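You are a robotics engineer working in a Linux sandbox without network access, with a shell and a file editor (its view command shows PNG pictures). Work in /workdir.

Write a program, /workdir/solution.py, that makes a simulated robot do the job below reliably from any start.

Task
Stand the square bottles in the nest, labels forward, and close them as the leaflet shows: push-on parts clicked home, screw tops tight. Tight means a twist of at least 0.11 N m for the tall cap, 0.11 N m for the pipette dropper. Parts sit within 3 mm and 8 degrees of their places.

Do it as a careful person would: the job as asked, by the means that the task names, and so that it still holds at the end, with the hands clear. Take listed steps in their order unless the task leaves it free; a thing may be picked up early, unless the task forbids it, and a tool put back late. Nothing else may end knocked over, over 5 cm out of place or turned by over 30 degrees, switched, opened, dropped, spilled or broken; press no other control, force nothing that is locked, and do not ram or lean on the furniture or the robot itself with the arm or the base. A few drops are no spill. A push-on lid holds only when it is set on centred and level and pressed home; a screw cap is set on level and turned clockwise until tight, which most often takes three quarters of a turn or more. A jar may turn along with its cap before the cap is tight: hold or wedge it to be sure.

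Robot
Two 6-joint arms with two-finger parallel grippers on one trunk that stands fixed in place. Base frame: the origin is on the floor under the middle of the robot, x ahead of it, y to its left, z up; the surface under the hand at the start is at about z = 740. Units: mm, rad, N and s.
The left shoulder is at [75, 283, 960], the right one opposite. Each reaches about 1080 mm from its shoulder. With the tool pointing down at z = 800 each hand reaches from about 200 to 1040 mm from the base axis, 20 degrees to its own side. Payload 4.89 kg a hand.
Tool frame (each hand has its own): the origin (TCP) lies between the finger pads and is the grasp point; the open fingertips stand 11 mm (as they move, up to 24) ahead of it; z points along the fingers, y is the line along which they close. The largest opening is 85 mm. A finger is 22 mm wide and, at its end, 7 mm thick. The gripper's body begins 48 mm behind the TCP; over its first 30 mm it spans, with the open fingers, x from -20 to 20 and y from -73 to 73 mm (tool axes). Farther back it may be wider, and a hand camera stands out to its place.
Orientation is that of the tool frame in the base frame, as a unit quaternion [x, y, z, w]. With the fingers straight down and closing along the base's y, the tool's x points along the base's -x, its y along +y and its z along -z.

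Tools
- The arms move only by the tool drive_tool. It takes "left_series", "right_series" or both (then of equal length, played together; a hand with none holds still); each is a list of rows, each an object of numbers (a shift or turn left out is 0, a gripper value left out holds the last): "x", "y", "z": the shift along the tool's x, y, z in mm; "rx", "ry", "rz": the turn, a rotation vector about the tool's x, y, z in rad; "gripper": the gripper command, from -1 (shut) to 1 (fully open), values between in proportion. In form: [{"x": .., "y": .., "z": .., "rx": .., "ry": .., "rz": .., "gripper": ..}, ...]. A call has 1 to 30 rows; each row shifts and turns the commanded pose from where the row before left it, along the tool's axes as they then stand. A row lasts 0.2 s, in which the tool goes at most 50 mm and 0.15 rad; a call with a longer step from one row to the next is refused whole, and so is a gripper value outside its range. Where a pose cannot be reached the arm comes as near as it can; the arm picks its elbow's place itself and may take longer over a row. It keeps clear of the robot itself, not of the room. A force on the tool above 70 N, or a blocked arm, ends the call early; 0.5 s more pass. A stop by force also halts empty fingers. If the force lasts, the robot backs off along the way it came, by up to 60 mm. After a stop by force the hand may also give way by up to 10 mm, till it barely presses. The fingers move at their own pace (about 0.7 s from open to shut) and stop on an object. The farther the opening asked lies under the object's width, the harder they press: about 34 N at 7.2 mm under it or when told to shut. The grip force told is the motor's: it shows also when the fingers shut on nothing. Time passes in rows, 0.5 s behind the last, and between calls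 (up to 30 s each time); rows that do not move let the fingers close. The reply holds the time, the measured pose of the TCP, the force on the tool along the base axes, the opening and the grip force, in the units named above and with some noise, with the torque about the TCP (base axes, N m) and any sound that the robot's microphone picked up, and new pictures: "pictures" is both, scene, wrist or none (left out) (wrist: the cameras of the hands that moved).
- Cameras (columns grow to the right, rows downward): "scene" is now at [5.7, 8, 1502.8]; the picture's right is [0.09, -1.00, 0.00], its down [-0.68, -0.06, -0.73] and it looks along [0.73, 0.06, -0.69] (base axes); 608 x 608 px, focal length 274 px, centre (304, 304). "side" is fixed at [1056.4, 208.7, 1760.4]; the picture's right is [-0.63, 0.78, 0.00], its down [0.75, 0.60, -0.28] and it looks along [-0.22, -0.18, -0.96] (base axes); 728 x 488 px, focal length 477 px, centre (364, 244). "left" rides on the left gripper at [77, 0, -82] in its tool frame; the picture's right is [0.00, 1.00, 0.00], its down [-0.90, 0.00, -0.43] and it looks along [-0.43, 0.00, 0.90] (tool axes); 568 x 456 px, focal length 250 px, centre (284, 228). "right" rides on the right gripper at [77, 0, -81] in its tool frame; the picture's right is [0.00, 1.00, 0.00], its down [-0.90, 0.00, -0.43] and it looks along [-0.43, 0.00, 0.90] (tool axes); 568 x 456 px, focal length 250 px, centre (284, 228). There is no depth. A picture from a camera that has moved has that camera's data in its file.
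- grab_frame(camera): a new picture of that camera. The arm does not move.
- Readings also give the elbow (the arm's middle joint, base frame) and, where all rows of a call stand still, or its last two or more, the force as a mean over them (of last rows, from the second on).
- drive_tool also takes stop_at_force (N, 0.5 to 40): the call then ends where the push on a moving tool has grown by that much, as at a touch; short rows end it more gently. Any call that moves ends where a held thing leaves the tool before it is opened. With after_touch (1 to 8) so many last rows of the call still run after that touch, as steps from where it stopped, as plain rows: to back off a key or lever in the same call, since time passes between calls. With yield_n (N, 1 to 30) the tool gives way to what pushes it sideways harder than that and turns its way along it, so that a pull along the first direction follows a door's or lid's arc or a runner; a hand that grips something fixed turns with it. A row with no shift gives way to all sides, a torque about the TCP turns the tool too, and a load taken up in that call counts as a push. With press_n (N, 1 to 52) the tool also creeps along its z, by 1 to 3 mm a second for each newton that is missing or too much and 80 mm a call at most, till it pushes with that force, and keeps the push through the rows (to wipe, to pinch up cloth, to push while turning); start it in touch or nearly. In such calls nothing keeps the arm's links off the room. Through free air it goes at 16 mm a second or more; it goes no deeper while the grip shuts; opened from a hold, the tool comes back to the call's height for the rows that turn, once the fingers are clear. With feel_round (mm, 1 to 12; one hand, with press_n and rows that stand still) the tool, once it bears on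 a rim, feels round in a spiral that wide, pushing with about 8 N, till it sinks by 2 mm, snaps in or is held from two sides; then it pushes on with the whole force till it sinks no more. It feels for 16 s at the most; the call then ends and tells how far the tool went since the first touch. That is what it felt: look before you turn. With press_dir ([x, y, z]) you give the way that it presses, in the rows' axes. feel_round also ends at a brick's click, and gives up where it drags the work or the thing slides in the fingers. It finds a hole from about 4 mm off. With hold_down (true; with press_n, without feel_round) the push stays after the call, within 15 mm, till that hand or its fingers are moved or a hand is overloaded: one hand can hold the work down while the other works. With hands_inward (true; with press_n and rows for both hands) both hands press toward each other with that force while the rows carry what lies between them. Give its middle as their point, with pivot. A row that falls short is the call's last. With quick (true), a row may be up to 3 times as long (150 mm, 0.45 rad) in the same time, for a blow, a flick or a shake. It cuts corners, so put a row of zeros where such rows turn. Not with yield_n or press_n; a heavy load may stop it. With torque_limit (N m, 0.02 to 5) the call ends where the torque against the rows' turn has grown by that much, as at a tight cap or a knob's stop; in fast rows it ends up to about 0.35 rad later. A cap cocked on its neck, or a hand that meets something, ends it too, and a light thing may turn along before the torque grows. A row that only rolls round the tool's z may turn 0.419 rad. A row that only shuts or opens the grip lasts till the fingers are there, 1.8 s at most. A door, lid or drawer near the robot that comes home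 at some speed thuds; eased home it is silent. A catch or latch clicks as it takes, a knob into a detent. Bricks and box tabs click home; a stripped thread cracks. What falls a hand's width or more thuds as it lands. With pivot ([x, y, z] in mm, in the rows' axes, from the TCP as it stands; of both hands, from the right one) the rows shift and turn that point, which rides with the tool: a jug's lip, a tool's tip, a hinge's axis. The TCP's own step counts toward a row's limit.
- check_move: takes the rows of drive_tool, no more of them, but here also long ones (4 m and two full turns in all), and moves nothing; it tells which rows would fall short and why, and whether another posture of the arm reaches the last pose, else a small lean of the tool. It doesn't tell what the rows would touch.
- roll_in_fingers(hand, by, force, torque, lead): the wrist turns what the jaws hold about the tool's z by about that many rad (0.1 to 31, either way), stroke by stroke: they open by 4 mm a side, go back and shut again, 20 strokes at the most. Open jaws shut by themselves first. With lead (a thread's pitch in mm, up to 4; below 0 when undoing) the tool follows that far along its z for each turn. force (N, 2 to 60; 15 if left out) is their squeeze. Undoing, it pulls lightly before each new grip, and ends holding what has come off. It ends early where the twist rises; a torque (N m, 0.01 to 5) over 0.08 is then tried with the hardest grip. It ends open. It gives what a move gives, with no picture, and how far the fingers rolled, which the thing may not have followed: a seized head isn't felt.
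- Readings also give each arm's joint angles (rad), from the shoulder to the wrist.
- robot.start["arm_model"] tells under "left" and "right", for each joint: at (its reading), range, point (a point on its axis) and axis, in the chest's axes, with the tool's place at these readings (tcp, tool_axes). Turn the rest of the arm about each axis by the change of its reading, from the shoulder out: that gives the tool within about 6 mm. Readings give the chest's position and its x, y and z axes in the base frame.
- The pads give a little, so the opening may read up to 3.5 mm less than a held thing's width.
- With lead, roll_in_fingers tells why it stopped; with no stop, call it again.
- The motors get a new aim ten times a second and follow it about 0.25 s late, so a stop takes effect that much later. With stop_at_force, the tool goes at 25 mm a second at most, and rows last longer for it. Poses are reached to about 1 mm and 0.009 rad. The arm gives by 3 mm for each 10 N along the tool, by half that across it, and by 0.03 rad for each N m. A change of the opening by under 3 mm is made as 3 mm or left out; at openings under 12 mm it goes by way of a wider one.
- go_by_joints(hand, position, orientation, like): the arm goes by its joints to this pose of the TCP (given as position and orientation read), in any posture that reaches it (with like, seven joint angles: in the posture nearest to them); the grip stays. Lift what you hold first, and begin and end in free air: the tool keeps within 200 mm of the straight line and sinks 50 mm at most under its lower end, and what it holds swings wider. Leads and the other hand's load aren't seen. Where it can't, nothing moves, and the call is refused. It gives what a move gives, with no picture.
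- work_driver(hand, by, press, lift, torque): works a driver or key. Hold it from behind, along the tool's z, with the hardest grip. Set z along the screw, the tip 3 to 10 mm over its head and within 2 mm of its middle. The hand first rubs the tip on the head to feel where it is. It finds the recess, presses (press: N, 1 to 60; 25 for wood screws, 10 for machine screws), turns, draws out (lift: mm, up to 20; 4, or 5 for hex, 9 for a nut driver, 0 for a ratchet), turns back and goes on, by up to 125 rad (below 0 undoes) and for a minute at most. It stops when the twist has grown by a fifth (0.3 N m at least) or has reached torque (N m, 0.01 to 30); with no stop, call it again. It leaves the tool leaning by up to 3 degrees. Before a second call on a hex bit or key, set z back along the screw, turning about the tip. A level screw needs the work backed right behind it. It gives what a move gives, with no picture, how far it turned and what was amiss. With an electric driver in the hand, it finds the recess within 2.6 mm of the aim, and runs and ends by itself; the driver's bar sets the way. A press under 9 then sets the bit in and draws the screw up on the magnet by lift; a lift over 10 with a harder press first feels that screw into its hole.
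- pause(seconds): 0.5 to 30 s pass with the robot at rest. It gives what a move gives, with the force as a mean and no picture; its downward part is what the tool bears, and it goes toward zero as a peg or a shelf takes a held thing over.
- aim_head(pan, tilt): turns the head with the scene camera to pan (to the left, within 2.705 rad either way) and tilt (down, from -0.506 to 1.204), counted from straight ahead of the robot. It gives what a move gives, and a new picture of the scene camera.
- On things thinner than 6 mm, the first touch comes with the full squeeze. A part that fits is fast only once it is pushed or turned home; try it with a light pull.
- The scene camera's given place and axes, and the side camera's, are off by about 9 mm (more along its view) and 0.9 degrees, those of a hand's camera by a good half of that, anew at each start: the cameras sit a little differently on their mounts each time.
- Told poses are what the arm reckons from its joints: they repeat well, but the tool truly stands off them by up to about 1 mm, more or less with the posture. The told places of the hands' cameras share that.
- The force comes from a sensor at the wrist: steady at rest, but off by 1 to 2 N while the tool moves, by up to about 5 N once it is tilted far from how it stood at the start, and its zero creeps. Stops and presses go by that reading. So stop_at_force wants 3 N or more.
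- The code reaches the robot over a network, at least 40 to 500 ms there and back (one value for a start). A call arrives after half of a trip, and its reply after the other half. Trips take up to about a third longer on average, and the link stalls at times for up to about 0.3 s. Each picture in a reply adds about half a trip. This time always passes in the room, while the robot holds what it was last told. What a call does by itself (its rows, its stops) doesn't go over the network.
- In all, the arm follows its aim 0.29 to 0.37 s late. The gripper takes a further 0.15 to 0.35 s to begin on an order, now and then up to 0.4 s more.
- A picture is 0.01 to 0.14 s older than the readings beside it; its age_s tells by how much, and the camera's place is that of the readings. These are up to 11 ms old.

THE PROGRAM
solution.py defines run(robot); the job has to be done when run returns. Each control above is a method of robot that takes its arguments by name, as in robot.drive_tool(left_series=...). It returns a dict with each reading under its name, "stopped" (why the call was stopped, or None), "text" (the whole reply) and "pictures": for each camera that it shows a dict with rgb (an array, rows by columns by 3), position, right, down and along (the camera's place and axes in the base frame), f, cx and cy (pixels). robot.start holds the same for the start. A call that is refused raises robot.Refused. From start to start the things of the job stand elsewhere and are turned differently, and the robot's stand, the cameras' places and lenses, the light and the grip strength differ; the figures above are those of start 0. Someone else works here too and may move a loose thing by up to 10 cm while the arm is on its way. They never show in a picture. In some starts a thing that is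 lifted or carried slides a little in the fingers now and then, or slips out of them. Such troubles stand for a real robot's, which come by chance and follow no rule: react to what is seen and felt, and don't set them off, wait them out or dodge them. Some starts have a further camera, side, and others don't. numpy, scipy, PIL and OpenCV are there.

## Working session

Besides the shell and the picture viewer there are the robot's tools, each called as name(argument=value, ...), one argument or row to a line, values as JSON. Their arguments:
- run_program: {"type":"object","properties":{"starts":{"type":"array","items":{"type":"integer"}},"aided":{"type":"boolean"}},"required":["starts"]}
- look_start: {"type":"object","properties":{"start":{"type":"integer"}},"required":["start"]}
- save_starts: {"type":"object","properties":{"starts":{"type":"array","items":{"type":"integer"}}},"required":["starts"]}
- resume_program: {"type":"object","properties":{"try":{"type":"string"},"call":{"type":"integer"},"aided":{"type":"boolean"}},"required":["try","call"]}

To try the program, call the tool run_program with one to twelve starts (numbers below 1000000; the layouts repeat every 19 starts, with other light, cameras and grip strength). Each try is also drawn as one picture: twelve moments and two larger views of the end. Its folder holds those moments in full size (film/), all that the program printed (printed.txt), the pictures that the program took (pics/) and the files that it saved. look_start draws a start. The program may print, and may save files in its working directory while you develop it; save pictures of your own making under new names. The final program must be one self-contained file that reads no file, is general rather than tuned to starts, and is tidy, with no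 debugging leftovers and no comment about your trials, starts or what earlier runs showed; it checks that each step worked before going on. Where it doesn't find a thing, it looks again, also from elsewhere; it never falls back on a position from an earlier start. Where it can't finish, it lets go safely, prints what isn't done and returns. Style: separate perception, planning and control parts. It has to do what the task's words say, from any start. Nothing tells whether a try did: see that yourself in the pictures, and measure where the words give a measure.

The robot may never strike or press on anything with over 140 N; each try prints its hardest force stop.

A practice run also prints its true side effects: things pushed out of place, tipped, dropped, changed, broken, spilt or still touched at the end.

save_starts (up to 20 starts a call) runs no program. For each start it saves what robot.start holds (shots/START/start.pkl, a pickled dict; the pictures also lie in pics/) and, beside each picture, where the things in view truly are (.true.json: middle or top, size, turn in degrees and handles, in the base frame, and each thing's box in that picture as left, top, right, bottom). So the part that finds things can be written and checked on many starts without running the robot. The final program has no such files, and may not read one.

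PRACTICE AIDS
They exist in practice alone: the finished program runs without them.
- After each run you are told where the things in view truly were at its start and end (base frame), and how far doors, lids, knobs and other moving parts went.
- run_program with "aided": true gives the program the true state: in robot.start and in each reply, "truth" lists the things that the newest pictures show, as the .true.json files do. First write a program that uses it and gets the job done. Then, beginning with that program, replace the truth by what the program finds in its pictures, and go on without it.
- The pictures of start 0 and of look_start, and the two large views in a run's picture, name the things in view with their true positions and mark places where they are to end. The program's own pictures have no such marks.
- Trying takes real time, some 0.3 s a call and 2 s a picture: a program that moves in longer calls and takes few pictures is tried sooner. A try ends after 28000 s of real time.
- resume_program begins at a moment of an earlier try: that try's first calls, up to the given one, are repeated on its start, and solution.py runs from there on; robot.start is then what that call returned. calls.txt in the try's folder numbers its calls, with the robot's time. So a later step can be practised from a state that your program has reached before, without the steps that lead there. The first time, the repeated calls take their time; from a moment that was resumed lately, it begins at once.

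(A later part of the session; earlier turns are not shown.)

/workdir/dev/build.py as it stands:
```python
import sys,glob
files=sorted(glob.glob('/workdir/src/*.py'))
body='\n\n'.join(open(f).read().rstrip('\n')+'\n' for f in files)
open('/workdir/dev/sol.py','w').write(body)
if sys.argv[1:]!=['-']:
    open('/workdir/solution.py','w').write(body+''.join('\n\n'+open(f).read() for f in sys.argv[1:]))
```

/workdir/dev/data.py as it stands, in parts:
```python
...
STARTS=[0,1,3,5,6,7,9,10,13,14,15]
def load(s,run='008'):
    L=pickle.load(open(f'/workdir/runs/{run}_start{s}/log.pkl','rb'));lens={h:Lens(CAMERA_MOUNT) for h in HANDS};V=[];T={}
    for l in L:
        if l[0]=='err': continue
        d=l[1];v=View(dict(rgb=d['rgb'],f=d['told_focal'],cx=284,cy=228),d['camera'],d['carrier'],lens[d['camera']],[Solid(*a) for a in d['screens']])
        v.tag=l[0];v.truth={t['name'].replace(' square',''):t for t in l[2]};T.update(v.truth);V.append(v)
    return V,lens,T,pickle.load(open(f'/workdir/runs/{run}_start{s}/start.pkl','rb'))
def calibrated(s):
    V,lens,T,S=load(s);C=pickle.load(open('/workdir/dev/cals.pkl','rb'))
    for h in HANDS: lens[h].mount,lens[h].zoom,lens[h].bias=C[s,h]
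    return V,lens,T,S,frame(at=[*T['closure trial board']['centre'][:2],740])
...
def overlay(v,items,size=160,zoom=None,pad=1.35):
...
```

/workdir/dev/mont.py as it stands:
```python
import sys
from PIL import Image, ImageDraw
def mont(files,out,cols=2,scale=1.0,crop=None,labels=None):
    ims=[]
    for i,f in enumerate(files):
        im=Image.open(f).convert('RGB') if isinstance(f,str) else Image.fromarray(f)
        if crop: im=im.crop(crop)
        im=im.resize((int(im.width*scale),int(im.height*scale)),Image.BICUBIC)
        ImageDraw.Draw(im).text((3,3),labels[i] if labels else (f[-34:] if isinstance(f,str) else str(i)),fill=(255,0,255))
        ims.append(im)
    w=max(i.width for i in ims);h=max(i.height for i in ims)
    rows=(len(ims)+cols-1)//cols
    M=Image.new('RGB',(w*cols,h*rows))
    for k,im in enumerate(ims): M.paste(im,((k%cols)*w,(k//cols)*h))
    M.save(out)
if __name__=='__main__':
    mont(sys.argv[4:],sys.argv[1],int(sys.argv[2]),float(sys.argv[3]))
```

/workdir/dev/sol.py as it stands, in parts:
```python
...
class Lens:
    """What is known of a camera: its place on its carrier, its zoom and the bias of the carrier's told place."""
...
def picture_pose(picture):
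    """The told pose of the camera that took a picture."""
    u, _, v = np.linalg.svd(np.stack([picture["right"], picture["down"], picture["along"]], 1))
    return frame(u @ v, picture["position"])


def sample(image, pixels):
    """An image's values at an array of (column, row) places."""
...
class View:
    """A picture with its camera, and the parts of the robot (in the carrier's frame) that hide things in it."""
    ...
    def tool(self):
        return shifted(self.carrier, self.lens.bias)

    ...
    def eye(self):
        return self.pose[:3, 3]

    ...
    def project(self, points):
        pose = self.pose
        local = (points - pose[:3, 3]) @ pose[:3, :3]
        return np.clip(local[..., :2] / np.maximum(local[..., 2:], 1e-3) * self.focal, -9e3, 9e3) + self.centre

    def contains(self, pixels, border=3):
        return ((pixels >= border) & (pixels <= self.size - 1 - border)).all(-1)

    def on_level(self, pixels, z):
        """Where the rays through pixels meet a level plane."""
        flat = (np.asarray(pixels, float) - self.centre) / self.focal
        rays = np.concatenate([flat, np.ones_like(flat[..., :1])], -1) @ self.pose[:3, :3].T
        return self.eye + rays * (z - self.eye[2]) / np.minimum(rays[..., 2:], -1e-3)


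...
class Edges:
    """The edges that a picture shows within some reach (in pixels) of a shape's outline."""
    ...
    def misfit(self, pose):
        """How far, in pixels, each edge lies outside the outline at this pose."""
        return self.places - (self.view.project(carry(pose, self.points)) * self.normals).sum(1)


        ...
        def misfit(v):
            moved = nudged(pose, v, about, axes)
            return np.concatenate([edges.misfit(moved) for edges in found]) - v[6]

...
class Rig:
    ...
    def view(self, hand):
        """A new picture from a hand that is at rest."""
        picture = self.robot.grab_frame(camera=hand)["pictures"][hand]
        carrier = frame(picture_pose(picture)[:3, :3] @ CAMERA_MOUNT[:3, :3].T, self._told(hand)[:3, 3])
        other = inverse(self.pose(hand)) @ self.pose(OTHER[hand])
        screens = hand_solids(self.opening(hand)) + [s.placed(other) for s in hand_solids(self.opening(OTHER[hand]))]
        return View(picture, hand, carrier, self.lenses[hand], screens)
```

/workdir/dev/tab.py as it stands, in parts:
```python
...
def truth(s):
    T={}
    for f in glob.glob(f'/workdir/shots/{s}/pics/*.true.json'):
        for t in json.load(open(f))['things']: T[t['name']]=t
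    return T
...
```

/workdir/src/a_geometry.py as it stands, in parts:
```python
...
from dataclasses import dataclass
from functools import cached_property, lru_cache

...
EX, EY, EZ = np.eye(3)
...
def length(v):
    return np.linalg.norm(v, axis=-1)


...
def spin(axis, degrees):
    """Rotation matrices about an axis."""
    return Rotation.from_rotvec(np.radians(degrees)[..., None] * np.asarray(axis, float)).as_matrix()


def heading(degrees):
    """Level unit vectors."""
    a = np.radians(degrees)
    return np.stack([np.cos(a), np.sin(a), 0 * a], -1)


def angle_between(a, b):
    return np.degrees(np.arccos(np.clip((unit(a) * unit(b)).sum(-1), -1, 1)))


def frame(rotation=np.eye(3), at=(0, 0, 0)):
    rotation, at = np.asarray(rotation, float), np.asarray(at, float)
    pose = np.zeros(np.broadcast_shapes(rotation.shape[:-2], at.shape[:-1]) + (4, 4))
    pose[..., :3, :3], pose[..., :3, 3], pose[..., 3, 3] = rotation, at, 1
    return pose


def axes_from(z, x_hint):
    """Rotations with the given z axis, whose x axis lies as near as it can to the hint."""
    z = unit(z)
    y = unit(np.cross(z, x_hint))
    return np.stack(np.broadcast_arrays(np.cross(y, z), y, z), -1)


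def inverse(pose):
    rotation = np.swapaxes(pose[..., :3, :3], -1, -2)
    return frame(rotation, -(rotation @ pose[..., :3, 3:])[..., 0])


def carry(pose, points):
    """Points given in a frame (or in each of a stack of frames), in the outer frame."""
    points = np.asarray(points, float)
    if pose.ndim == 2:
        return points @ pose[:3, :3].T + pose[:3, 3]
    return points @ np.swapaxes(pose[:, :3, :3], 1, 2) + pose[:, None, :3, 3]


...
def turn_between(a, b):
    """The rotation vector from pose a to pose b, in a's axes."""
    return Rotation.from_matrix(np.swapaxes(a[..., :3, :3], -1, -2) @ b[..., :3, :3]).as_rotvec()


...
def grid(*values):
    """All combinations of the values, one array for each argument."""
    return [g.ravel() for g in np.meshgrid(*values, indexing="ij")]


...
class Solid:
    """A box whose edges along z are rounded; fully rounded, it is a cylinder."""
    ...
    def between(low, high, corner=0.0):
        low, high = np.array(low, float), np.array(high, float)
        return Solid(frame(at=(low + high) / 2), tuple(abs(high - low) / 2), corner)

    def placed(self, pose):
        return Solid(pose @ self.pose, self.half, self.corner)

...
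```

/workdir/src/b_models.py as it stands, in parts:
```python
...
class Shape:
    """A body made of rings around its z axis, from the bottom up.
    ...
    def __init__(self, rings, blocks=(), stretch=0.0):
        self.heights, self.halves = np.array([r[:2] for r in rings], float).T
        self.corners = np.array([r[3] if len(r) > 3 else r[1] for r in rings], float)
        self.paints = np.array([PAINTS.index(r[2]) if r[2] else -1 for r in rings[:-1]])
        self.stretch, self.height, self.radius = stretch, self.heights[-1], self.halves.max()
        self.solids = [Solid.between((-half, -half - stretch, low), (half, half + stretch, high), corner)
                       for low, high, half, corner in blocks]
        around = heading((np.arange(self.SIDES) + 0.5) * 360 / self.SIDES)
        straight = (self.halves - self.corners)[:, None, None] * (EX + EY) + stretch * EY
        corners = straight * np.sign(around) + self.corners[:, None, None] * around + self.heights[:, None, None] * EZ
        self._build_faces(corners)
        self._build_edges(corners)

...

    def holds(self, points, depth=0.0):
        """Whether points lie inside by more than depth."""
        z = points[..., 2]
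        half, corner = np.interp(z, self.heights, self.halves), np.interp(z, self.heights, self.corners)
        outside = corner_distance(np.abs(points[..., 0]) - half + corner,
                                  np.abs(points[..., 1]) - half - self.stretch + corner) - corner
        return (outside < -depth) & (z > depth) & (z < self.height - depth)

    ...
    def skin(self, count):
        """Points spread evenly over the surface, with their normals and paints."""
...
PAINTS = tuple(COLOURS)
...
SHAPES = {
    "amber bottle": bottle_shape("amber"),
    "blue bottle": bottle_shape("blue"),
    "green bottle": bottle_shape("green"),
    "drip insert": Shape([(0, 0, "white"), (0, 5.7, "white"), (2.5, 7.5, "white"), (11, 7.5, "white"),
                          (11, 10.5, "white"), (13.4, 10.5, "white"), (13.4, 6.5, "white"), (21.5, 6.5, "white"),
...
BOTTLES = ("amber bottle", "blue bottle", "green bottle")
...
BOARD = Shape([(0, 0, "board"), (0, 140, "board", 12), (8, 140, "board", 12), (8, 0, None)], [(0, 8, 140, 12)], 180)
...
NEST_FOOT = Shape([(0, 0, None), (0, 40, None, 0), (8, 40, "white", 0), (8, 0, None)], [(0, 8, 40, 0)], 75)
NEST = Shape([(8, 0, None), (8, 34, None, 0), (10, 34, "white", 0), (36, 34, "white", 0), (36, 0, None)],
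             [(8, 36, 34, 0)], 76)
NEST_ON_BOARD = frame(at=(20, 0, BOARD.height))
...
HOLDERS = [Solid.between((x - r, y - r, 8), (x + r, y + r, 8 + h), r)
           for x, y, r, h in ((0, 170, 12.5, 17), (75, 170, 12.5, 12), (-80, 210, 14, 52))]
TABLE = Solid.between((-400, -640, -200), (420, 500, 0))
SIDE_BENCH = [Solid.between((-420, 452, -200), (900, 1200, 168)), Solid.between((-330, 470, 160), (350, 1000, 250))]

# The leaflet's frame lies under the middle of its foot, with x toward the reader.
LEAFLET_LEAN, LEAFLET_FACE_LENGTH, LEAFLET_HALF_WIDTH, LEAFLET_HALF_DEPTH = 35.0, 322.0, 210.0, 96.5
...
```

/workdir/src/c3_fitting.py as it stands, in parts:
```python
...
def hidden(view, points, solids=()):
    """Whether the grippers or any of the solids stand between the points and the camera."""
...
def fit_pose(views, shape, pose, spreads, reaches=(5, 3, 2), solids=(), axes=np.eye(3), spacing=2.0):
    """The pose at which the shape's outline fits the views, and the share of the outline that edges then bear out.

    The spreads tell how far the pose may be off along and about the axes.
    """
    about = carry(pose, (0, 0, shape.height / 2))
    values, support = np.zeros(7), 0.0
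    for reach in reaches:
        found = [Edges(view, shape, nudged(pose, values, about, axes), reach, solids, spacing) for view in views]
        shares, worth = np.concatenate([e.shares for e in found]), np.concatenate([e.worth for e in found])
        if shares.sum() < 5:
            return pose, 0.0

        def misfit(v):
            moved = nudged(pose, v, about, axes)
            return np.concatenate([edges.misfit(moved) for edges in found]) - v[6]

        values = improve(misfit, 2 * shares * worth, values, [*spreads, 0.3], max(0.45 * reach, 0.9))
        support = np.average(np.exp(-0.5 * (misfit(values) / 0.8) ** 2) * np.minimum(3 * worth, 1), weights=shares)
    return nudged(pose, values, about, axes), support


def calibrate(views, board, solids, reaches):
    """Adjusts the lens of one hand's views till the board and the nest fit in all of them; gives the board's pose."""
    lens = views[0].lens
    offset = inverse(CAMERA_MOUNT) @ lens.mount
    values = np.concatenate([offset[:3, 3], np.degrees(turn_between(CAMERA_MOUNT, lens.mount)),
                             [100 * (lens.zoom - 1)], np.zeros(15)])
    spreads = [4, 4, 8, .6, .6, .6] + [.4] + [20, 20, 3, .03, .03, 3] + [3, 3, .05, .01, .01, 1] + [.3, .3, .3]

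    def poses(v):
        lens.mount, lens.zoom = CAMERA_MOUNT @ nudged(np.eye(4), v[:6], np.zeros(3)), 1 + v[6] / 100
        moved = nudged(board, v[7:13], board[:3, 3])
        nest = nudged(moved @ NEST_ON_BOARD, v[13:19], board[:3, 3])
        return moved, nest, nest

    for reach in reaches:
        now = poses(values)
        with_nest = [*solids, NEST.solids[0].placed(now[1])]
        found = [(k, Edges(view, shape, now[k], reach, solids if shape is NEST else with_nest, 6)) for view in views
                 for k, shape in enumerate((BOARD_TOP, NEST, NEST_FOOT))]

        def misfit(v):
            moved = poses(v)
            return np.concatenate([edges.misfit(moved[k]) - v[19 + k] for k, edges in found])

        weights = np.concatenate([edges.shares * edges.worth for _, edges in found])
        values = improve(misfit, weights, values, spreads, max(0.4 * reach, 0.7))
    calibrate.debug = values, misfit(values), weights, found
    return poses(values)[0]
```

View /workdir/pics/m1.png

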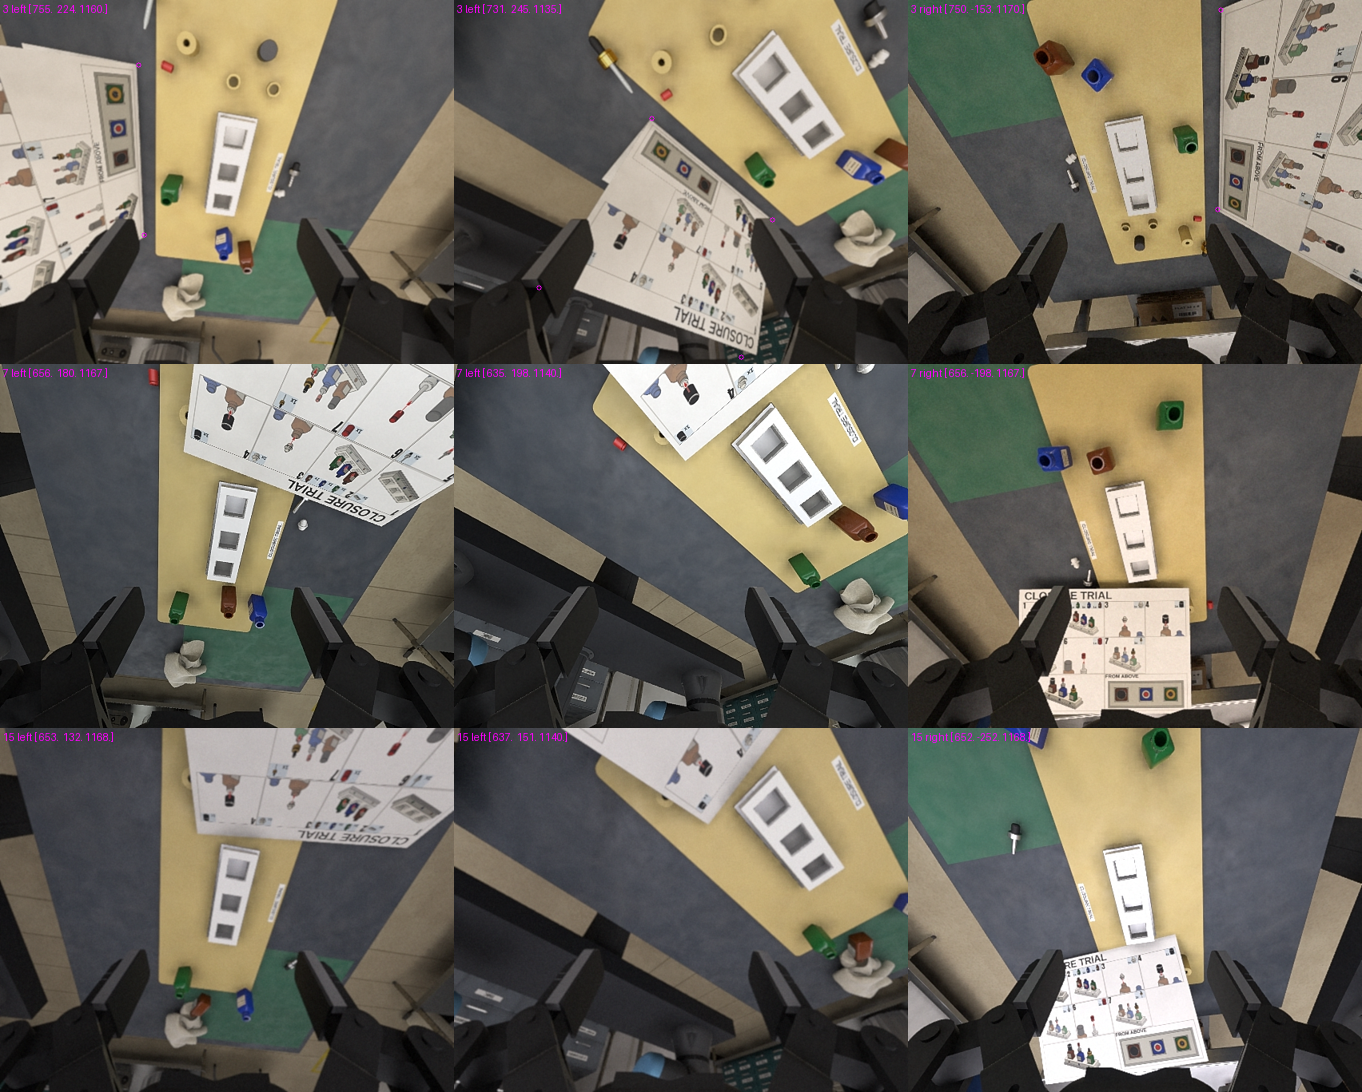

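```bash
cd /workdir && python3 - <<'EOF'
p='src/b_models.py';s=open(p).read()
i=s.index("# The leaflet's frame lies")
s=s[:i]+'''TABLE_HEIGHT = 740.0
WORK_AREA = (-290, 330), (-580, 450)

# The leaflet's frame lies in the middle of its printed face, with z out of it and x toward its foot.
LEAFLET = Shape([(0, 0, "white"), (0, 161, "white", 0), (1, 161, "white", 0), (1, 0, None)], [(-3, 1, 162, 0)], 49)
LEAFLET_UPRIGHT, LEAFLET_ON_ITS_BACK = frame(spin(EY, 55), (0, 0, 133)), frame(spin(EY, -36), (0, 0, 99))
LEAFLET.solids += [solid.placed(inverse(LEAFLET_UPRIGHT)) for solid in (
    Solid.between((-101, -210, 0), (92, 210, 4)),
    *(Solid.between((-95, -145, 0), (92 - 0.7 * z, 145, z)) for z in (45, 90, 135, 180, 225)))]
'''
s=s.replace('''(350, 1000, 250))]

TABLE_HEIGHT''','''(350, 1000, 250))]
TABLE_HEIGHT''')
s=s.replace('''        self.solids = [Solid.between((-half''','''        widest = self.heights[self.halves == self.radius]
        self.waist = (widest[0] + widest[-1]) / 2
        self.solids = [Solid.between((-half''')
open(p,'w').write(s)
p='src/c3_fitting.py';s=open(p).read()
s=s.replace("    return poses(values)[0]","    return poses(values)[1] @ inverse(NEST_ON_BOARD)")
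open(p,'w').write(s)
EOF
cat > src/c4_search.py <<'EOF'
# ======================================================================================================
# Perception: finding things
# ======================================================================================================

class Scene:
    """Where the board, the leaflet, other clutter and the things of the job are known to be."""

    def __init__(self, board):
        self.board, self.leaflet, self.clutter, self.poses = board, None, [], {}

    @property
    def nest(self):
        return self.board @ NEST_ON_BOARD

    def ground(self, points):
        """The height of the board or the table under the points."""
        local = carry(inverse(self.board), points)
        return self.board[2, 3] + BOARD.height * BOARD.holds(local * [1, 1, 0] + EZ)

    def screens(self, *without):
        """The solids that stand on the table and the board, but for the named things."""
        solids = [s.placed(self.nest) for s in NEST.solids + NEST_FOOT.solids]
        solids += [s.placed(self.board) for s in HOLDERS + SIDE_BENCH]
        if self.leaflet is not None and "leaflet" not in without:
            solids += [s.placed(self.leaflet) for s in LEAFLET.solids]
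        if "clutter" not in without:
            solids += self.clutter
        return solids + [s.placed(pose) for name, pose in self.poses.items() if name not in without
                         for s in SHAPES[name].solids]

    def obstacles(self, *without):
        return [s.placed(self.board) for s in [TABLE] + BOARD.solids] + self.screens(*without)


class Sight:
    """A view, with a mask of where it shows a given level free of the grippers and of some solids."""

    CELL = 4

    def __init__(self, view, level, solids=()):
        self.view = view
        pixels = np.stack(np.meshgrid(*(np.arange(0, n, self.CELL) for n in view.size)), -1)
        blocked = hidden(view, view.on_level(pixels, level).reshape(-1, 3), solids).reshape(pixels.shape[:2])
        self.mask = cv2.erode((~blocked & view.contains(pixels)).astype(np.float32), np.ones((3, 3)))

    def paint_at(self, points, paints):
        """The evidence for the paints at points in space, and how far each point is in sight."""
        pixels = self.view.project(points)
        return self.view.paint_at(pixels, paints), sample(self.mask, pixels / self.CELL)


def climb(score, pose, about, spreads, rounds=4, count=150):
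    """A random search for a better score near a pose; `about` is a point in the pose's own frame."""
    rng = np.random.default_rng(0)
    for i in range(rounds):
        steps = rng.normal(size=(count, 6)) * spreads * 0.7 ** i * (np.arange(count) > 0)[:, None]
        rotation = Rotation.from_rotvec(np.radians(steps[:, 3:])).as_matrix() @ pose[:3, :3]
        tries = frame(rotation, carry(pose, about) + steps[:, :3] - rotation @ about)
        scores = score(tries)
        pose = tries[scores.argmax()]
    return pose, scores.max()


def find_plate(views, shape, paint, poses, spreads):
    """The best of many poses for a large flat shape, with its paint inside its edges and not outside; its score."""
    sights = [Sight(view, TABLE_HEIGHT) for view in views]
    half = np.array([shape.radius, shape.radius + shape.stretch, 0])
    rim = np.array([(x, y, 0) for x, y in zip(*grid(*2 * [np.linspace(-1, 1, 6)])) if max(abs(x), abs(y)) == 1])

    def score(tries, band):
        points = carry(tries, np.vstack([rim * (half - band), rim * (half + band)]) + shape.height * EZ)
        found = [sight.paint_at(points, PAINTS.index(paint)) for sight in sights]
        votes = sum(seen * (np.minimum(evidence, 0.5) - 0.25) for evidence, seen in found)
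        return (votes[:, :len(rim)].sum(1) - 0.5 * votes[:, len(rim):].sum(1)) / len(rim)

    scores = np.concatenate([score(chunk, 30) for chunk in np.array_split(poses, len(poses) // 3000 + 1)])
    return max((climb(lambda tries: score(tries, 9), poses[i], np.zeros(3), spreads, 6)
                for i in np.argsort(-scores)[:4]), key=lambda found: found[1])


def find_board(views):
    x, y, turn = grid(np.arange(450, 1000, 20), np.arange(-340, 341, 20), np.arange(-40, 41, 8))
    poses = frame(spin(EZ, turn), np.stack([x, y, 0 * x + TABLE_HEIGHT], 1))
    return find_plate(views, BOARD, "board", poses, [12, 12, 0, 0, 0, 3])


def find_leaflet(views, scene):
    """The leaflet's pose, upright or on its back, and the share of its outline that edges bear out."""
    x, y, turn = grid(np.arange(-380, 300, 35), np.arange(-455, 456, 35), np.arange(0, 360, 15))
    places = scene.board @ frame(spin(EZ, turn), np.stack([x, y, 0 * x], 1))
    poses = np.concatenate([places @ LEAFLET_UPRIGHT, places @ LEAFLET_ON_ITS_BACK])
    pose, _ = find_plate(views, LEAFLET, "white", poses, [15, 15, 4, 1.5, 1.5, 5])
    return fit_pose(views, LEAFLET, pose, [20, 20, 10, 3, 3, 5], (10, 6, 4, 3), spacing=8)


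def work_area(scene, step):
    """A grid of points on the table."""
    x, y = np.meshgrid(*(np.arange(*span, step) for span in WORK_AREA), indexing="ij")
    return carry(scene.board, np.stack([x, y, 0 * x], -1))


def mean_evidence(sights, points, paint):
    """The evidence for a paint at the points, averaged over the views that show them, near views counting most."""
    total, weights = 0, 1e-3
    for sight in sights:
        evidence, seen = sight.paint_at(points, paint)
        weight = seen * (200 / length(points - sight.view.eye)) ** 2
        total, weights = total + weight * evidence, weights + weight
    return (total / (weights + 0.1)).astype(np.float32)


def find_clutter(views, scene):
    """Cylinders that cover a cloth or the like beside the board."""
    step = 5
    points = work_area(scene, step) + 20 * EZ
    sights = [Sight(view, points[0, 0, 2], scene.screens("clutter")) for view in views]
    pale = (mean_evidence(sights, points, PAINTS.index("white")) > 0.3) & (scene.ground(points) <= scene.board[2, 3])
    pale = cv2.morphologyEx(pale.astype(np.uint8), cv2.MORPH_CLOSE, np.ones((3, 3)))
    depth, solids = step * cv2.distanceTransform(pale, cv2.DIST_L2, 5), []
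    while depth.max() > 19 and len(solids) < 12:
        radius, centre = min(depth.max(), 90), points.reshape(-1, 3)[depth.argmax()]
        solids.append(Solid(frame(at=centre), (radius, radius, min(radius + 5, 55)), radius))
        depth[length(points - centre) + depth < radius + 18] = 0
    return solids


def paint_score(sights, shape, poses):
    """For each pose, the mean evidence for the shape's paints over the area that it would cover in the views."""
    points, normals, paints = shape.skin(90)
    world, total, weights = carry(poses, points), 0, 0.03 * len(points)
    for sight in sights:
        toward = (inverse(poses) @ [*sight.view.eye, 1])[:, None, :3] - points
        distance = length(toward)
        evidence, seen = sight.paint_at(world, paints)
        facing = (toward * normals).sum(2) / distance
        weight = seen * (paints >= 0) * np.clip(3 * facing, 0, 1) * (200 / distance) ** 2
        total, weights = total + (weight * evidence).sum(1), weights + weight.sum(1)
    return total / weights


def resting_poses(name, spot, scene):
    """Poses in which a thing could stand or lie about a spot."""
    shape = SHAPES[name]
    offsets = np.linspace(-1, 1, 5) * shape.radius * (0.8 if name in BOTTLES else 0.5)
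    poses = []
    for rotations, height in ((axes_from(heading(np.arange(0, 360, 12)), EZ), shape.radius),
                              (spin(EZ, np.arange(0, 90, 15 if name in BOTTLES else 90)), shape.waist)):
        x, y, i = grid(offsets, offsets, range(len(rotations)))
        waists = spot + np.stack([x, y, 0 * x], 1)
        waists[:, 2] = scene.ground(waists) + height
        poses.append(frame(rotations[i], waists - shape.waist * rotations[i, :, 2]))
    return np.concatenate(poses)


def likely_spots(sights, name, scene, near, radius, count):
    """The places where all paints of a thing come together best."""
    shape, step = SHAPES[name], 5
    points = work_area(scene, step)
    points[..., 2] = scene.ground(points) + shape.radius
    paints = set(shape.paints) - {-1}
    blur = shape.radius / step * (0.2 + 0.25 * len(paints))
    strength = np.prod([cv2.GaussianBlur(mean_evidence(sights, points, paint), (0, 0), blur) for paint in paints], 0)
    if near is not None:
        strength *= length((points - near)[..., :2]) < radius
    spots, floor = [], max(0.1 ** len(paints), strength.max() * 0.45 ** len(paints))
    while len(spots) < count and strength.max() > floor:
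        spots.append(points.reshape(-1, 3)[strength.argmax()])
        strength[length(points - spots[-1]) < 2 * shape.radius + 5] = 0
    return spots


def nearest_views(views, point, solids, count):
    showing = [view for view in views
               if view.contains(view.project(point), 8) and not hidden(view, point[None], solids)[0]]
    return sorted(showing, key=lambda view: length(view.eye - point))[:count]


def search(views, name, scene, near=None, radius=0.0):
    """Candidates for a loose thing's pose, each with its score from 0 to 1, the best first."""
    shape, solids, found = SHAPES[name], scene.screens(name), []
    sights = {view: Sight(view, scene.board[2, 3] + 8 + shape.radius, solids) for view in views}
    for spot in likely_spots(sights.values(), name, scene, near, radius, 8 if near is None else 3):
        close = nearest_views(views, spot, solids, 4)
        if not close:
            continue
        score = partial(paint_score, [sights[view] for view in close], shape)
        poses = resting_poses(name, spot, scene)
        scores, fits = score(poses), []
        floor = 0.75 * scores.max()
        while len(fits) < (8 if shape.height < 40 else 3) and scores.max() > max(floor, 0.15):
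            pose = poses[scores.argmax()]
            scores[angle_between(poses[:, :3, 2], pose[:3, 2]) < 35] = 0
            pose, _ = climb(score, pose, shape.waist * EZ, [2, 2, 1.5, 3, 3, 4], 3, 80)
            pose, support = fit_pose(close, shape, pose, [4, 4, 4, 12, 12, 12], (5, 3, 2), solids)
            fits.append((pose, support * score(pose[None])[0]))
        found += sorted(fits, key=lambda fit: -fit[1])[:1]
    return sorted(found, key=lambda fit: -fit[1])
EOF
sed -i 's/from functools import cached_property, lru_cache/from functools import cached_property, lru_cache, partial/' src/a_geometry.py
cat > dev/t5.py <<'EOF'
from data import *
from mont import mont
import sys
G=pickle.load(open('dev/gt.pkl','rb'));ims=[];lab=[]
ORDER=[*BOTTLES,'dust cap','pipette dropper','pour spout','tall cap','drip insert']
for s in list(map(int,sys.argv[1:])) or STARTS:
    V,lens,T,S,B=calibrated(s);t=time.time()
    pic=S['pictures']['scene'];sv=View(pic,'scene',np.eye(4),Lens(picture_pose(pic)))
    b,sc=find_board([sv]+[v for v in V if v.tag=='up'])
    scene=Scene(B);scene.leaflet,sup=find_leaflet([v for v in V if v.tag in('up','high')],scene)
    W=[v for v in V if v.tag in('high','low')];scene.clutter=find_clutter(W,scene)
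    print(s,'board',(b-B)[:2,3].round(),'%.2f'%sc,'leaf',(scene.leaflet[:3,3]-T['closure trial leaflet']['centre']).round(),scene.leaflet[:3,2],'%.2f'%sup,'clutter',[(*(c.pose[:2,3]-B[:2,3]).round().astype(int).tolist(),int(c.corner)) for c in scene.clutter],'%.1fs'%(time.time()-t));out=''
    for n in ORDER:
        t=time.time();F=search(W,n,scene);sh=SHAPES[n]
        out+=f' | {n[:4]} '+'/'.join('%.2f'%f[1] for f in F[:2])
        if not F: continue
        P=F[0][0];bad=True
        if F[0][1]>.2: scene.poses[n]=P
        if (s,n) in G:
            Q=G[s,n][0];e=length(carry(P,EZ*sh.height/2)-carry(Q,EZ*sh.height/2));a=angle_between(P[:3,2],Q[:3,2]);a=min(a,180-a) if 'cap' in n else a
            out+=' %.1f %.0f°'%(e,a);bad=e>2.5 or a>8
        if bad:
            v=nearest_views(W,carry(P,EZ*sh.waist),scene.screens(n),1)
            if v: ims.append(overlay(v[0],[(sh,P)],150,pad=2));lab.append(f'{s} {n}')
    print(out)
if ims: mont(ims,'pics/m1.png',8,labels=lab)
EOF
python3 dev/build.py - && rm -f pics/m1.png && time python3 dev/t5.py
```

```text
0 board [-0. -6.] 0.53 leaf [14.  2. 12.] [0.86 0.05 0.5 ] 0.35 clutter [(-50, -515, 68), (-55, -580, 60), (-55, -560, 60), (-40, -475, 47), (-80, -475, 36), (-30, -435, 36), (-25, -415, 35), (-290, -5, 30), (-220, 10, 30), (-200, 15, 30), (-260, 0, 28), (-240, 5, 28)] 1.8s
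 | ambe 0.58/0.12 0.4 0° | blue 0.57/0.13 0.9 0° | gree 0.47 1.0 1° | dust 0.78 0.8 2° | pipe 0.40/0.07 0.7 2° | pour 0.32/0.19 1.2 5° | tall 0.54/0.47 1.0 0° | drip 0.60/0.37 0.4 1°
1 board [-3.  4.] 0.86 leaf [-36.  -2. -33.] [0.58 0.04 0.81] 0.30 clutter [(-50, -515, 68), (-50, -545, 59), (-55, -570, 55), (-40, -475, 47), (-75, -475, 39), (-30, -440, 36), (-25, -420, 35), (-180, -45, 21), (-180, 40, 20), (-175, -25, 20), (-175, -5, 20), (-175, 15, 20)] 1.6s
 | ambe 0.42/0.22 9.0 4° | blue 0.62/0.61 0.3 1° | gree 0.35/0.21 1.9 3° | dust 0.66 1.1 1° | pipe 0.37/0.09 2.1 0° | pour 0.51/0.23 0.5 3° | tall 0.54/0.17 1.4 2° | drip 0.32/0.26 0.3 2°
3 board [-7.  1.] 0.51 leaf [ 4. -2.  4.] [ 0.82 -0.01  0.57] 0.24 clutter [(-50, -515, 68), (-50, -540, 64), (-50, -580, 60), (-40, -480, 51), (-30, -450, 40), (-80, -475, 36), (-30, -425, 35), (-20, -400, 26)] 1.6s
 | ambe 0.55/0.13 0.2 0° | blue 0.51/0.13 0.3 0° | gree 0.20/0.11 33.8 86° | dust 0.75 0.8 4° | pipe 0.55/0.48 1.1 0° | pour 0.41/0.17 0.4 3° | tall 0.66/0.20 0.3 1° | drip 0.60/0.27 0.5 0°
5 board [-1.  6.] 0.51 leaf [-37.  10. -39.] [0.56 0.04 0.83] 0.20 clutter [(-55, -500, 65), (-50, -520, 64), (-50, -545, 58), (-55, -580, 55), (-290, -85, 28), (-250, -80, 26), (-220, -75, 26), (-190, -70, 26), (10, -520, 24), (-180, 250, 21), (-45, -435, 20), (-180, 190, 20)] 1.8s
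 | ambe 0.61/0.23 4.1 1° | blue 0.58/0.24 2.3 0° | gree 0.71/0.57 0.8 0° | dust 0.63 0.1 1° | pipe 0.11/0.10 119.0 39° | pour 0.42/0.16 0.8 1° | tall 0.48/0.27 1.0 1° | drip 0.60/0.23 0.3 1°
6 board [4. 7.] 0.62 leaf [-29.   3. -24.] [0.64 0.03 0.76] 0.24 clutter [(-65, -485, 50), (-40, -485, 50), (-35, -455, 39), (-15, -510, 38), (-30, -430, 35), (-85, -515, 32), (-10, -535, 32), (-290, -115, 30), (-200, -100, 30), (-25, -580, 30), (-260, -110, 28), (-235, -105, 28)] 1.7s
 | ambe 0.64/0.62 0.5 0° | blue 0.57/0.09 0.4 0° | gree 0.49 0.9 2° | dust 0.41/0.40 1.2 13° | pipe 0.54/0.53 49.4 23° | pour 0.33/0.20 1.9 3° | tall 0.63/0.38 0.7 1° | drip 0.59/0.25 0.5 3°
7 board [-4.  4.] 0.36 leaf [-1.  6. 26.] [-0.08 -0.64  0.77] 0.25 clutter [(-50, -515, 68), (-50, -545, 59), (-55, -580, 55), (-40, -475, 46), (-75, -475, 39), (-30, -430, 35), (-20, -405, 28)] 1.7s
 | ambe 0.69/0.08 0.4 0° | blue 0.56/0.11 0.6 0° | gree 0.63/0.38 0.7 0° | dust 0.61 0.3 1° | pipe 0.16/0.13 | pour 0.20/0.16 | tall 0.26/0.22 | drip 0.60/0.25 0.1 1°
9 board [-0. -0.] 0.92 leaf [-3. -3. -9.] [ 0.81 -0.05  0.59] 0.21 clutter [(-50, -515, 69), (-50, -545, 58), (-55, -580, 55), (-40, -475, 47), (-205, -35, 40), (-280, -45, 35), (-250, -40, 35), (-30, -435, 35), (-230, -40, 35), (-25, -415, 35), (-85, -470, 30), (-185, -5, 24)] 1.5s
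 | ambe 0.15/0.15 6.7 10° | blue 0.53/0.23 2.8 1° | gree 0.22 3.1 3° | dust 0.79 0.3 2° | pipe 0.48/0.07 0.6 1° | pour 0.37/0.12 1.1 4° | tall 0.56/0.24 0.9 3° | drip 0.55/0.21 0.7 1°
10 board [8. 4.] 0.74 leaf [  1.   3. -31.] [0.66 0.04 0.75] 0.21 clutter [(-50, -515, 68), (-50, -545, 59), (-55, -580, 55), (-40, -475, 47), (-80, -475, 36), (-30, -435, 36), (-25, -415, 35), (-230, -170, 20)] 1.5s
 | ambe 0.71/0.13 1.0 1° | blue 0.45/0.10 0.6 0° | gree 0.20/0.12 34.7 88° | dust 0.79 0.3 1° | pipe 0.44/0.08 2.5 4° | pour 0.39/0.11 1.1 2° | tall 0.63/0.15 0.3 0° | drip 0.62/0.22 0.5 1°
13 board [2. 1.] 0.52 leaf [8. 1. 8.] [ 0.84 -0.04  0.54] 0.31 clutter [(-50, -515, 69), (-55, -580, 60), (-55, -560, 60), (-40, -475, 47), (-30, -440, 36), (-85, -470, 30), (-20, -415, 30)] 1.5s
 | ambe 0.66/0.24 0.6 1° | blue 0.53/0.23 0.6 0° | gree 0.55/0.44 0.3 1° | dust 0.78 0.3 1° | pipe 0.39/0.10 1.4 3° | pour 0.41/0.16 0.8 1° | tall 0.62/0.14 0.7 2° | drip 0.44/0.41 395.5 90°
14 board [-4.  5.] 0.48 leaf [-25.   0. -20.] [ 0.67 -0.01  0.75] 0.26 clutter [(-50, -520, 65), (-55, -500, 65), (-50, -545, 60), (-50, -580, 60), (-35, -460, 40), (-30, -430, 35), (5, -515, 28), (-185, -5, 25), (-210, -10, 21), (-275, -30, 20), (-245, -20, 20)] 1.6s
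 | ambe 0.38/0.12 1.1 0° | blue 0.58/0.08 0.8 0° | gree 0.49 0.6 0° | dust 0.77 0.1 1° | pipe 0.48/0.09 0.6 2° | pour 0.38/0.15 0.5 2° | tall 0.57/0.24 0.5 1° | drip 0.62/0.30 1.3 0°
15 board [ 1. -7.] 0.52 leaf [-1.  5. 26.] [ 0.06 -0.59  0.8 ] 0.43 clutter [(-50, -510, 68), (-50, -540, 59), (-55, -580, 55), (-85, -465, 30), (-50, -440, 20)] 1.6s
 | ambe 0.51/0.50 3.1 1° | blue 0.49/0.43 1.5 4° | gree 0.66/0.17 0.3 1° | dust  | pipe 0.09/0.08 | pour 0.32/0.16 1.4 5° | tall 0.26/0.24 681.5 78° | drip 0.23/0.22
real	1m58.495s
user	2m10.062s
sys	0m0.819s
```

View /workdir/pics/m1.png

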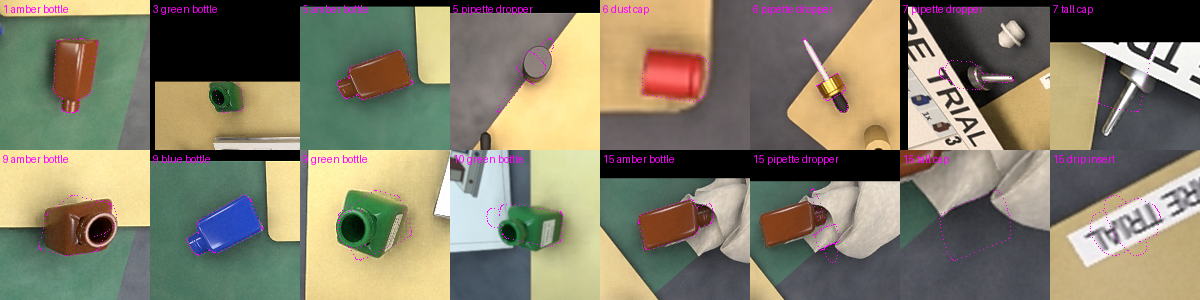

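```bash
cd /workdir && cat > dev/t6.py <<'EOF'
from data import *
for s in STARTS:
    V,lens,T,S,B=calibrated(s)
    for n in SHAPES:
        c=[(i,tuple(int(a) for a in v.truth[n]['centre'])) for i,v in enumerate(V) if n in v.truth]
        if c and np.ptp([a[1] for a in c],axis=0).max()>2: print(s,n,[a for k,a in enumerate(c) if k==0 or a[1]!=c[k-1][1]])
    if s==5: print([l[-1] for l in pickle.load(open(f'/workdir/runs/008_start{s}/log.pkl','rb')) if l[0]=='err'])
EOF
python3 dev/t6.py; grep -il "moved\|someone" runs/008_start*/printed.txt; ls runs/008_start5
```

```text
[10.7, 15.4, 21.1, 26.0, 30.2, 35.9, 41.6, 47.1, 52.6, 61.3, 66.7, 73.0, 81.8, 86.1, 92.1, 95.2, 99.2, 102.5, 107.7, 112.4, 116.8, 122.7, 128.4, 132.5, 137.2, 143.5, 149.0, 154.5, 163.1, 168.6, 172.3, 175.6, 179.8, 184.6]
6 pour spout [(0, (823, -110, 760)), (17, (826, -109, 761))]
6 dust cap [(0, (846, 247, 755)), (17, (849, 246, 755))]
6 pipette dropper [(0, (658, 246, 763)), (17, (630, 204, 762))]
calls.txt
film
film.png
log.pkl
pics
printed.txt
solution.py
start.pkl
```

```bash
cd /workdir && cat > dev/t6.py <<'EOF'
from data import *
from mont import mont
G=pickle.load(open('dev/gt.pkl','rb'));ims=[];lab=[]
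for s,n,rng in ((6,'pipette dropper',range(12,24)),(5,'pipette dropper',range(2,13))):
    V,lens,T,S,B=calibrated(s)
    for i in rng:
        v=V[i];P=G[s,n][0]
        if v.contains(v.project(P[:3,3])): ims.append(overlay(v,[(SHAPES[n],P)],150,pad=2));lab.append(f'{s} {i} {v.camera} {v.tag[:12]}')
    if s==6: print([(i,V[i].tag[:10],V[i].tool[:3,3].round()) for i in range(14,19)])
mont(ims,'pics/m1.png',8,labels=lab)
EOF
rm -f pics/m1.png; python3 dev/t6.py; sed -n 30,40p runs/008_start6/calls.txt | cut -c1-200
```

```text
[(14, 'close dust', array([845., 210., 823.])), (15, 'close dust', array([889., 161., 814.])), (16, 'close pipe', array([713., 170., 818.])), (17, 'close pipe', array([657., 208., 823.])), (18, 'park', array([ 802.,  320., 1072.]))]
30 63.3 s drive_tool
31 63.4 s grab_frame
32 65.8 s drive_tool
33 65.8 s grab_frame
34 68.7 s drive_tool
35 68.7 s grab_frame
36 72.5 s drive_tool
37 72.6 s grab_frame
38 76.6 s drive_tool
39 76.7 s grab_frame
40 80.0 s drive_tool
```

View /workdir/pics/m1.png

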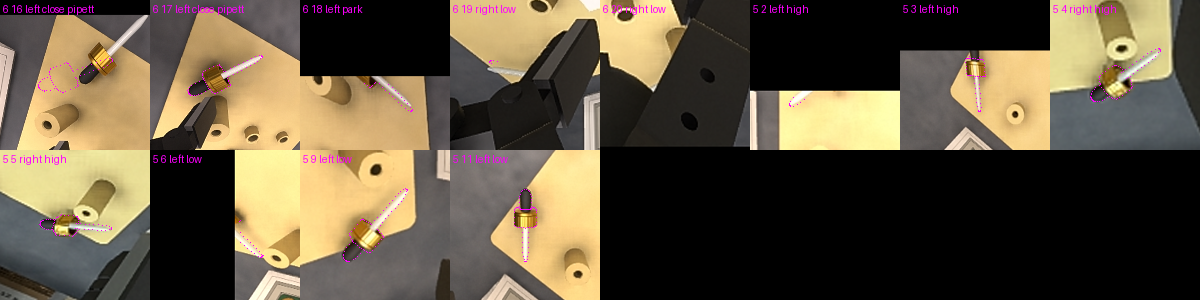

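```bash
cd /workdir && python3 - <<'EOF'
p='src/c4_search.py';s=open(p).read()
s=s.replace('''    poses = np.concatenate([places @ LEAFLET_UPRIGHT, places @ LEAFLET_ON_ITS_BACK])
    pose, _ = find_plate(views, LEAFLET, "white", poses, [15, 15, 4, 1.5, 1.5, 5])
    return fit_pose(views, LEAFLET, pose, [20, 20, 10, 3, 3, 5], (10, 6, 4, 3), spacing=8)
''','''    fits = []
    for posture, lean in ((LEAFLET_UPRIGHT, 0.01), (LEAFLET_ON_ITS_BACK, 3)):
        spreads = [15, 15, 3 * lean, lean, lean, 5]
        pose, score = find_plate(views, LEAFLET, "white", places @ posture, spreads)
        fits.append((score, *fit_pose(views, LEAFLET, pose, spreads, (8, 5, 3, 2), spacing=8)))
    return max(fits, key=lambda fit: fit[0] * fit[2])[1:]
''')
s=s.replace('''        while len(fits) < (8 if shape.height < 40 else 3) and scores.max() > max(floor, 0.15):
            pose = poses[scores.argmax()]
            scores[angle_between(poses[:, :3, 2], pose[:3, 2]) < 35] = 0
            pose, _ = climb(score, pose, shape.waist * EZ, [2, 2, 1.5, 3, 3, 4], 3, 80)
            pose, support = fit_pose(close, shape, pose, [4, 4, 4, 12, 12, 12], (5, 3, 2), solids)
            fits.append((pose, support * score(pose[None])[0]))
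        found += sorted(fits, key=lambda fit: -fit[1])[:1]
    return sorted(found, key=lambda fit: -fit[1])
''','''        while len(fits) < (8 if shape.height < 40 else 4) and scores.max() > max(floor, 0.15):
            pose = poses[scores.argmax()]
            scores[length(turn_between(pose, poses)) < np.radians(27)] = 0
            pose, _ = fit_pose(close, shape, pose, [5, 5, 0.3, 1, 1, 15], (6, 4), solids, spacing=3)
            pose, support = fit_pose(close, shape, pose, [3, 3, 2, 12, 12, 12], (4, 2), solids)
            fits.append((pose, support * score(pose[None])[0]))
        found += fits
    found.sort(key=lambda fit: -fit[1])
    middles = [shape.middle(pose) for pose, _ in found]
    return [fit for i, fit in enumerate(found) if all(length(m - middles[i]) > shape.height for m in middles[:i])]
''')
open(p,'w').write(s)
p='src/b_models.py';s=open(p).read()
s=s.replace('''    def holds(self''','''    def middle(self, pose):
        return carry(pose, self.height / 2 * EZ)

    def holds(self''')
open(p,'w').write(s)
p='src/c3_fitting.py';s=open(p).read()
s=s.replace("carry(pose, (0, 0, shape.height / 2))","shape.middle(pose)")
open(p,'w').write(s)
p='dev/t5.py';s=open(p).read()
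s=s.replace("[(*(c.pose[:2,3]-B[:2,3]).round().astype(int).tolist(),int(c.corner)) for c in scene.clutter]","len(scene.clutter)")
open(p,'w').write(s)
EOF
python3 dev/build.py - && rm -f pics/m1.png && time OMP_NUM_THREADS=1 python3 dev/t5.py
```

```text
0 board [-0. -6.] 0.53 leaf [-17.  -6. -14.] [0.71 0.02 0.7 ] 0.27 clutter 12 1.8s
 | ambe 0.57 0.4 1° | blue 0.58 0.9 0° | gree 0.47 1.1 1° | dust 0.76 0.6 2° | pipe 0.41/0.06 0.5 2° | pour 0.18/0.11 12.8 170° | tall 0.54/0.17 1.0 0° | drip 0.52/0.25 0.3 9°
1 board [-3.  4.] 0.86 leaf [-49.  -2. -56.] [0.44 0.04 0.9 ] 0.29 clutter 12 1.7s
 | ambe 0.39 9.2 6° | blue 0.62 2.0 0° | gree 0.47 0.3 1° | dust 0.66 1.1 2° | pipe 0.37/0.09 3.4 4° | pour 0.51/0.23 0.4 3° | tall 0.53/0.19 1.3 3° | drip 0.31/0.24 0.3 2°
3 board [-7.  1.] 0.51 leaf [ 4.  5. -0.] [0.82 0.   0.57] 0.21 clutter 8 1.8s
 | ambe 0.57 0.3 0° | blue 0.52 0.3 0° | gree 0.49 0.9 1° | dust 0.75 0.8 4° | pipe 0.56/0.05 1.2 0° | pour 0.41/0.15 0.5 3° | tall 0.66/0.20 0.3 1° | drip 0.52/0.30 0.6 5°
5 board [-1.  6.] 0.51 leaf [-32.  10. -37.] [0.6  0.03 0.8 ] 0.20 clutter 12 1.8s
 | ambe 0.61 3.1 0° | blue 0.58 2.2 0° | gree 0.71 0.5 0° | dust 0.63 0.1 1° | pipe 0.26/0.11 8.4 2° | pour 0.41/0.16 0.9 1° | tall 0.48/0.26 2.0 2° | drip 0.60/0.21 0.4 1°
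6 board [4. 7.] 0.62 leaf [-44.  -0. -46.] [0.51 0.01 0.86] 0.24 clutter 12 1.7s
 | ambe 0.64 0.5 0° | blue 0.57 0.4 0° | gree 0.51 0.4 1° | dust 0.39 1.3 9° | pipe 0.54/0.10 49.3 23° | pour 0.34/0.18 0.2 1° | tall 0.63/0.21 0.7 1° | drip 0.59/0.21 0.5 3°
7 board [-4.  4.] 0.36 leaf [-0. -2. 38.] [-0.1  -0.58  0.81] 0.38 clutter 7 1.7s
 | ambe 0.69 0.4 0° | blue 0.56 0.6 0° | gree 0.66 0.6 0° | dust 0.57 2.4 14° | pipe 0.15/0.08 | pour 0.35/0.17 | tall 0.31/0.23 | drip 0.59/0.19 0.2 0°
9 board [-0. -0.] 0.92 leaf [-43.  -1. -53.] [ 0.59 -0.06  0.81] 0.23 clutter 12 1.7s
 | ambe 0.57 0.4 0° | blue 0.57 2.0 1° | gree 0.55 0.2 1° | dust 0.79 0.3 2° | pipe 0.47/0.08 0.5 1° | pour 0.37/0.15 1.1 4° | tall 0.56/0.23 0.6 1° | drip 0.55/0.24 0.7 1°
10 board [8. 4.] 0.74 leaf [33. -1. -0.] [0.82 0.   0.57] 0.26 clutter 10 1.8s
 | ambe 0.71 1.0 1° | blue 0.50 0.6 0° | gree 0.26 37.3 93° | dust 0.79 0.3 1° | pipe 0.43/0.07 2.6 5° | pour 0.39/0.10 1.0 2° | tall 0.63/0.15 0.3 0° | drip 0.61/0.22 0.5 1°
13 board [2. 1.] 0.52 leaf [-25.   2. -21.] [ 0.67 -0.03  0.74] 0.31 clutter 12 1.9s
 | ambe 0.66 0.6 1° | blue 0.53 0.6 0° | gree 0.55 0.3 1° | dust 0.78 0.3 1° | pipe 0.38/0.08 1.5 3° | pour 0.41/0.19 0.8 1° | tall 0.60/0.14 0.7 2° | drip 0.42/0.24 0.6 1°
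14 board [-4.  5.] 0.48 leaf [-30.   0. -27.] [ 0.63 -0.01  0.78] 0.25 clutter 11 1.9s
 | ambe 0.39 0.8 2° | blue 0.58 0.9 0° | gree 0.49 0.6 0° | dust 0.77 0.1 1° | pipe 0.48/0.07 0.7 2° | pour 0.38/0.14 0.3 2° | tall 0.57/0.24 0.5 1° | drip 0.61/0.29 1.4 1°
15 board [ 1. -7.] 0.52 leaf [-1.  5. 26.] [ 0.06 -0.59  0.8 ] 0.44 clutter 5 1.8s
 | ambe 0.51 2.9 1° | blue 0.57 0.2 0° | gree 0.66 0.3 1° | dust  | pipe 0.08/0.08 | pour 0.32/0.14 1.3 5° | tall 0.25/0.25 684.7 83° | drip 0.19/0.19
real	2m8.340s
user	2m8.434s
sys	0m0.760s
```

View /workdir/pics/m1.png

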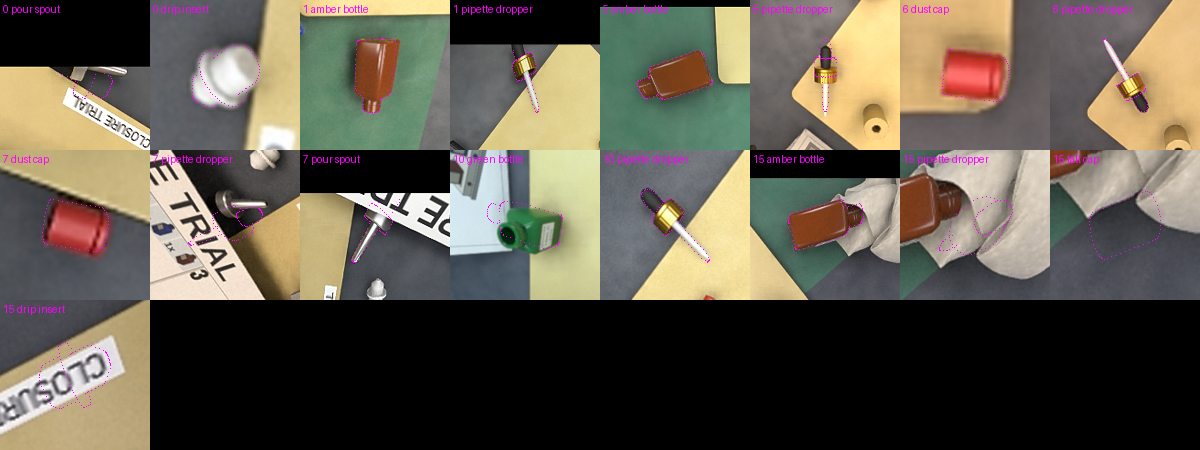

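```bash
cd /workdir && cat > dev/t6.py <<'EOF'
from data import *
from mont import mont
ims=[];lab=[]
for s in (1,10):
    V,lens,T,S,B=calibrated(s);lf=T['closure trial leaflet']
    P=frame(spin(EZ,lf['yaw']-90),[*lf['centre'][:2],740])@LEAFLET_UPRIGHT
    for v in V[:6]:
        im=np.dstack([v.evidence[3],v.evidence[3]//2+v.rgb[...,1]//2,v.rgb[...,1]]);E=Edges(v,LEAFLET,P,8,spacing=8)
        for p,n,m,w in zip(v.project(carry(P,E.points)),E.normals,E.misfit(P),E.worth):
            cv2.line(im,tuple(p.round().astype(int)),tuple((p+n*6).round().astype(int)),(255,0,255));cv2.circle(im,tuple((p+n*m).round().astype(int)),2,(0,255,0) if w>.3 else (255,0,0))
        ims.append(im);lab.append(f'{s} {v.tag}')
mont(ims,'pics/m1.png',4,.6,labels=lab)
EOF
rm -f pics/m1.png; python3 dev/t6.py
```

```text
(no output)
```

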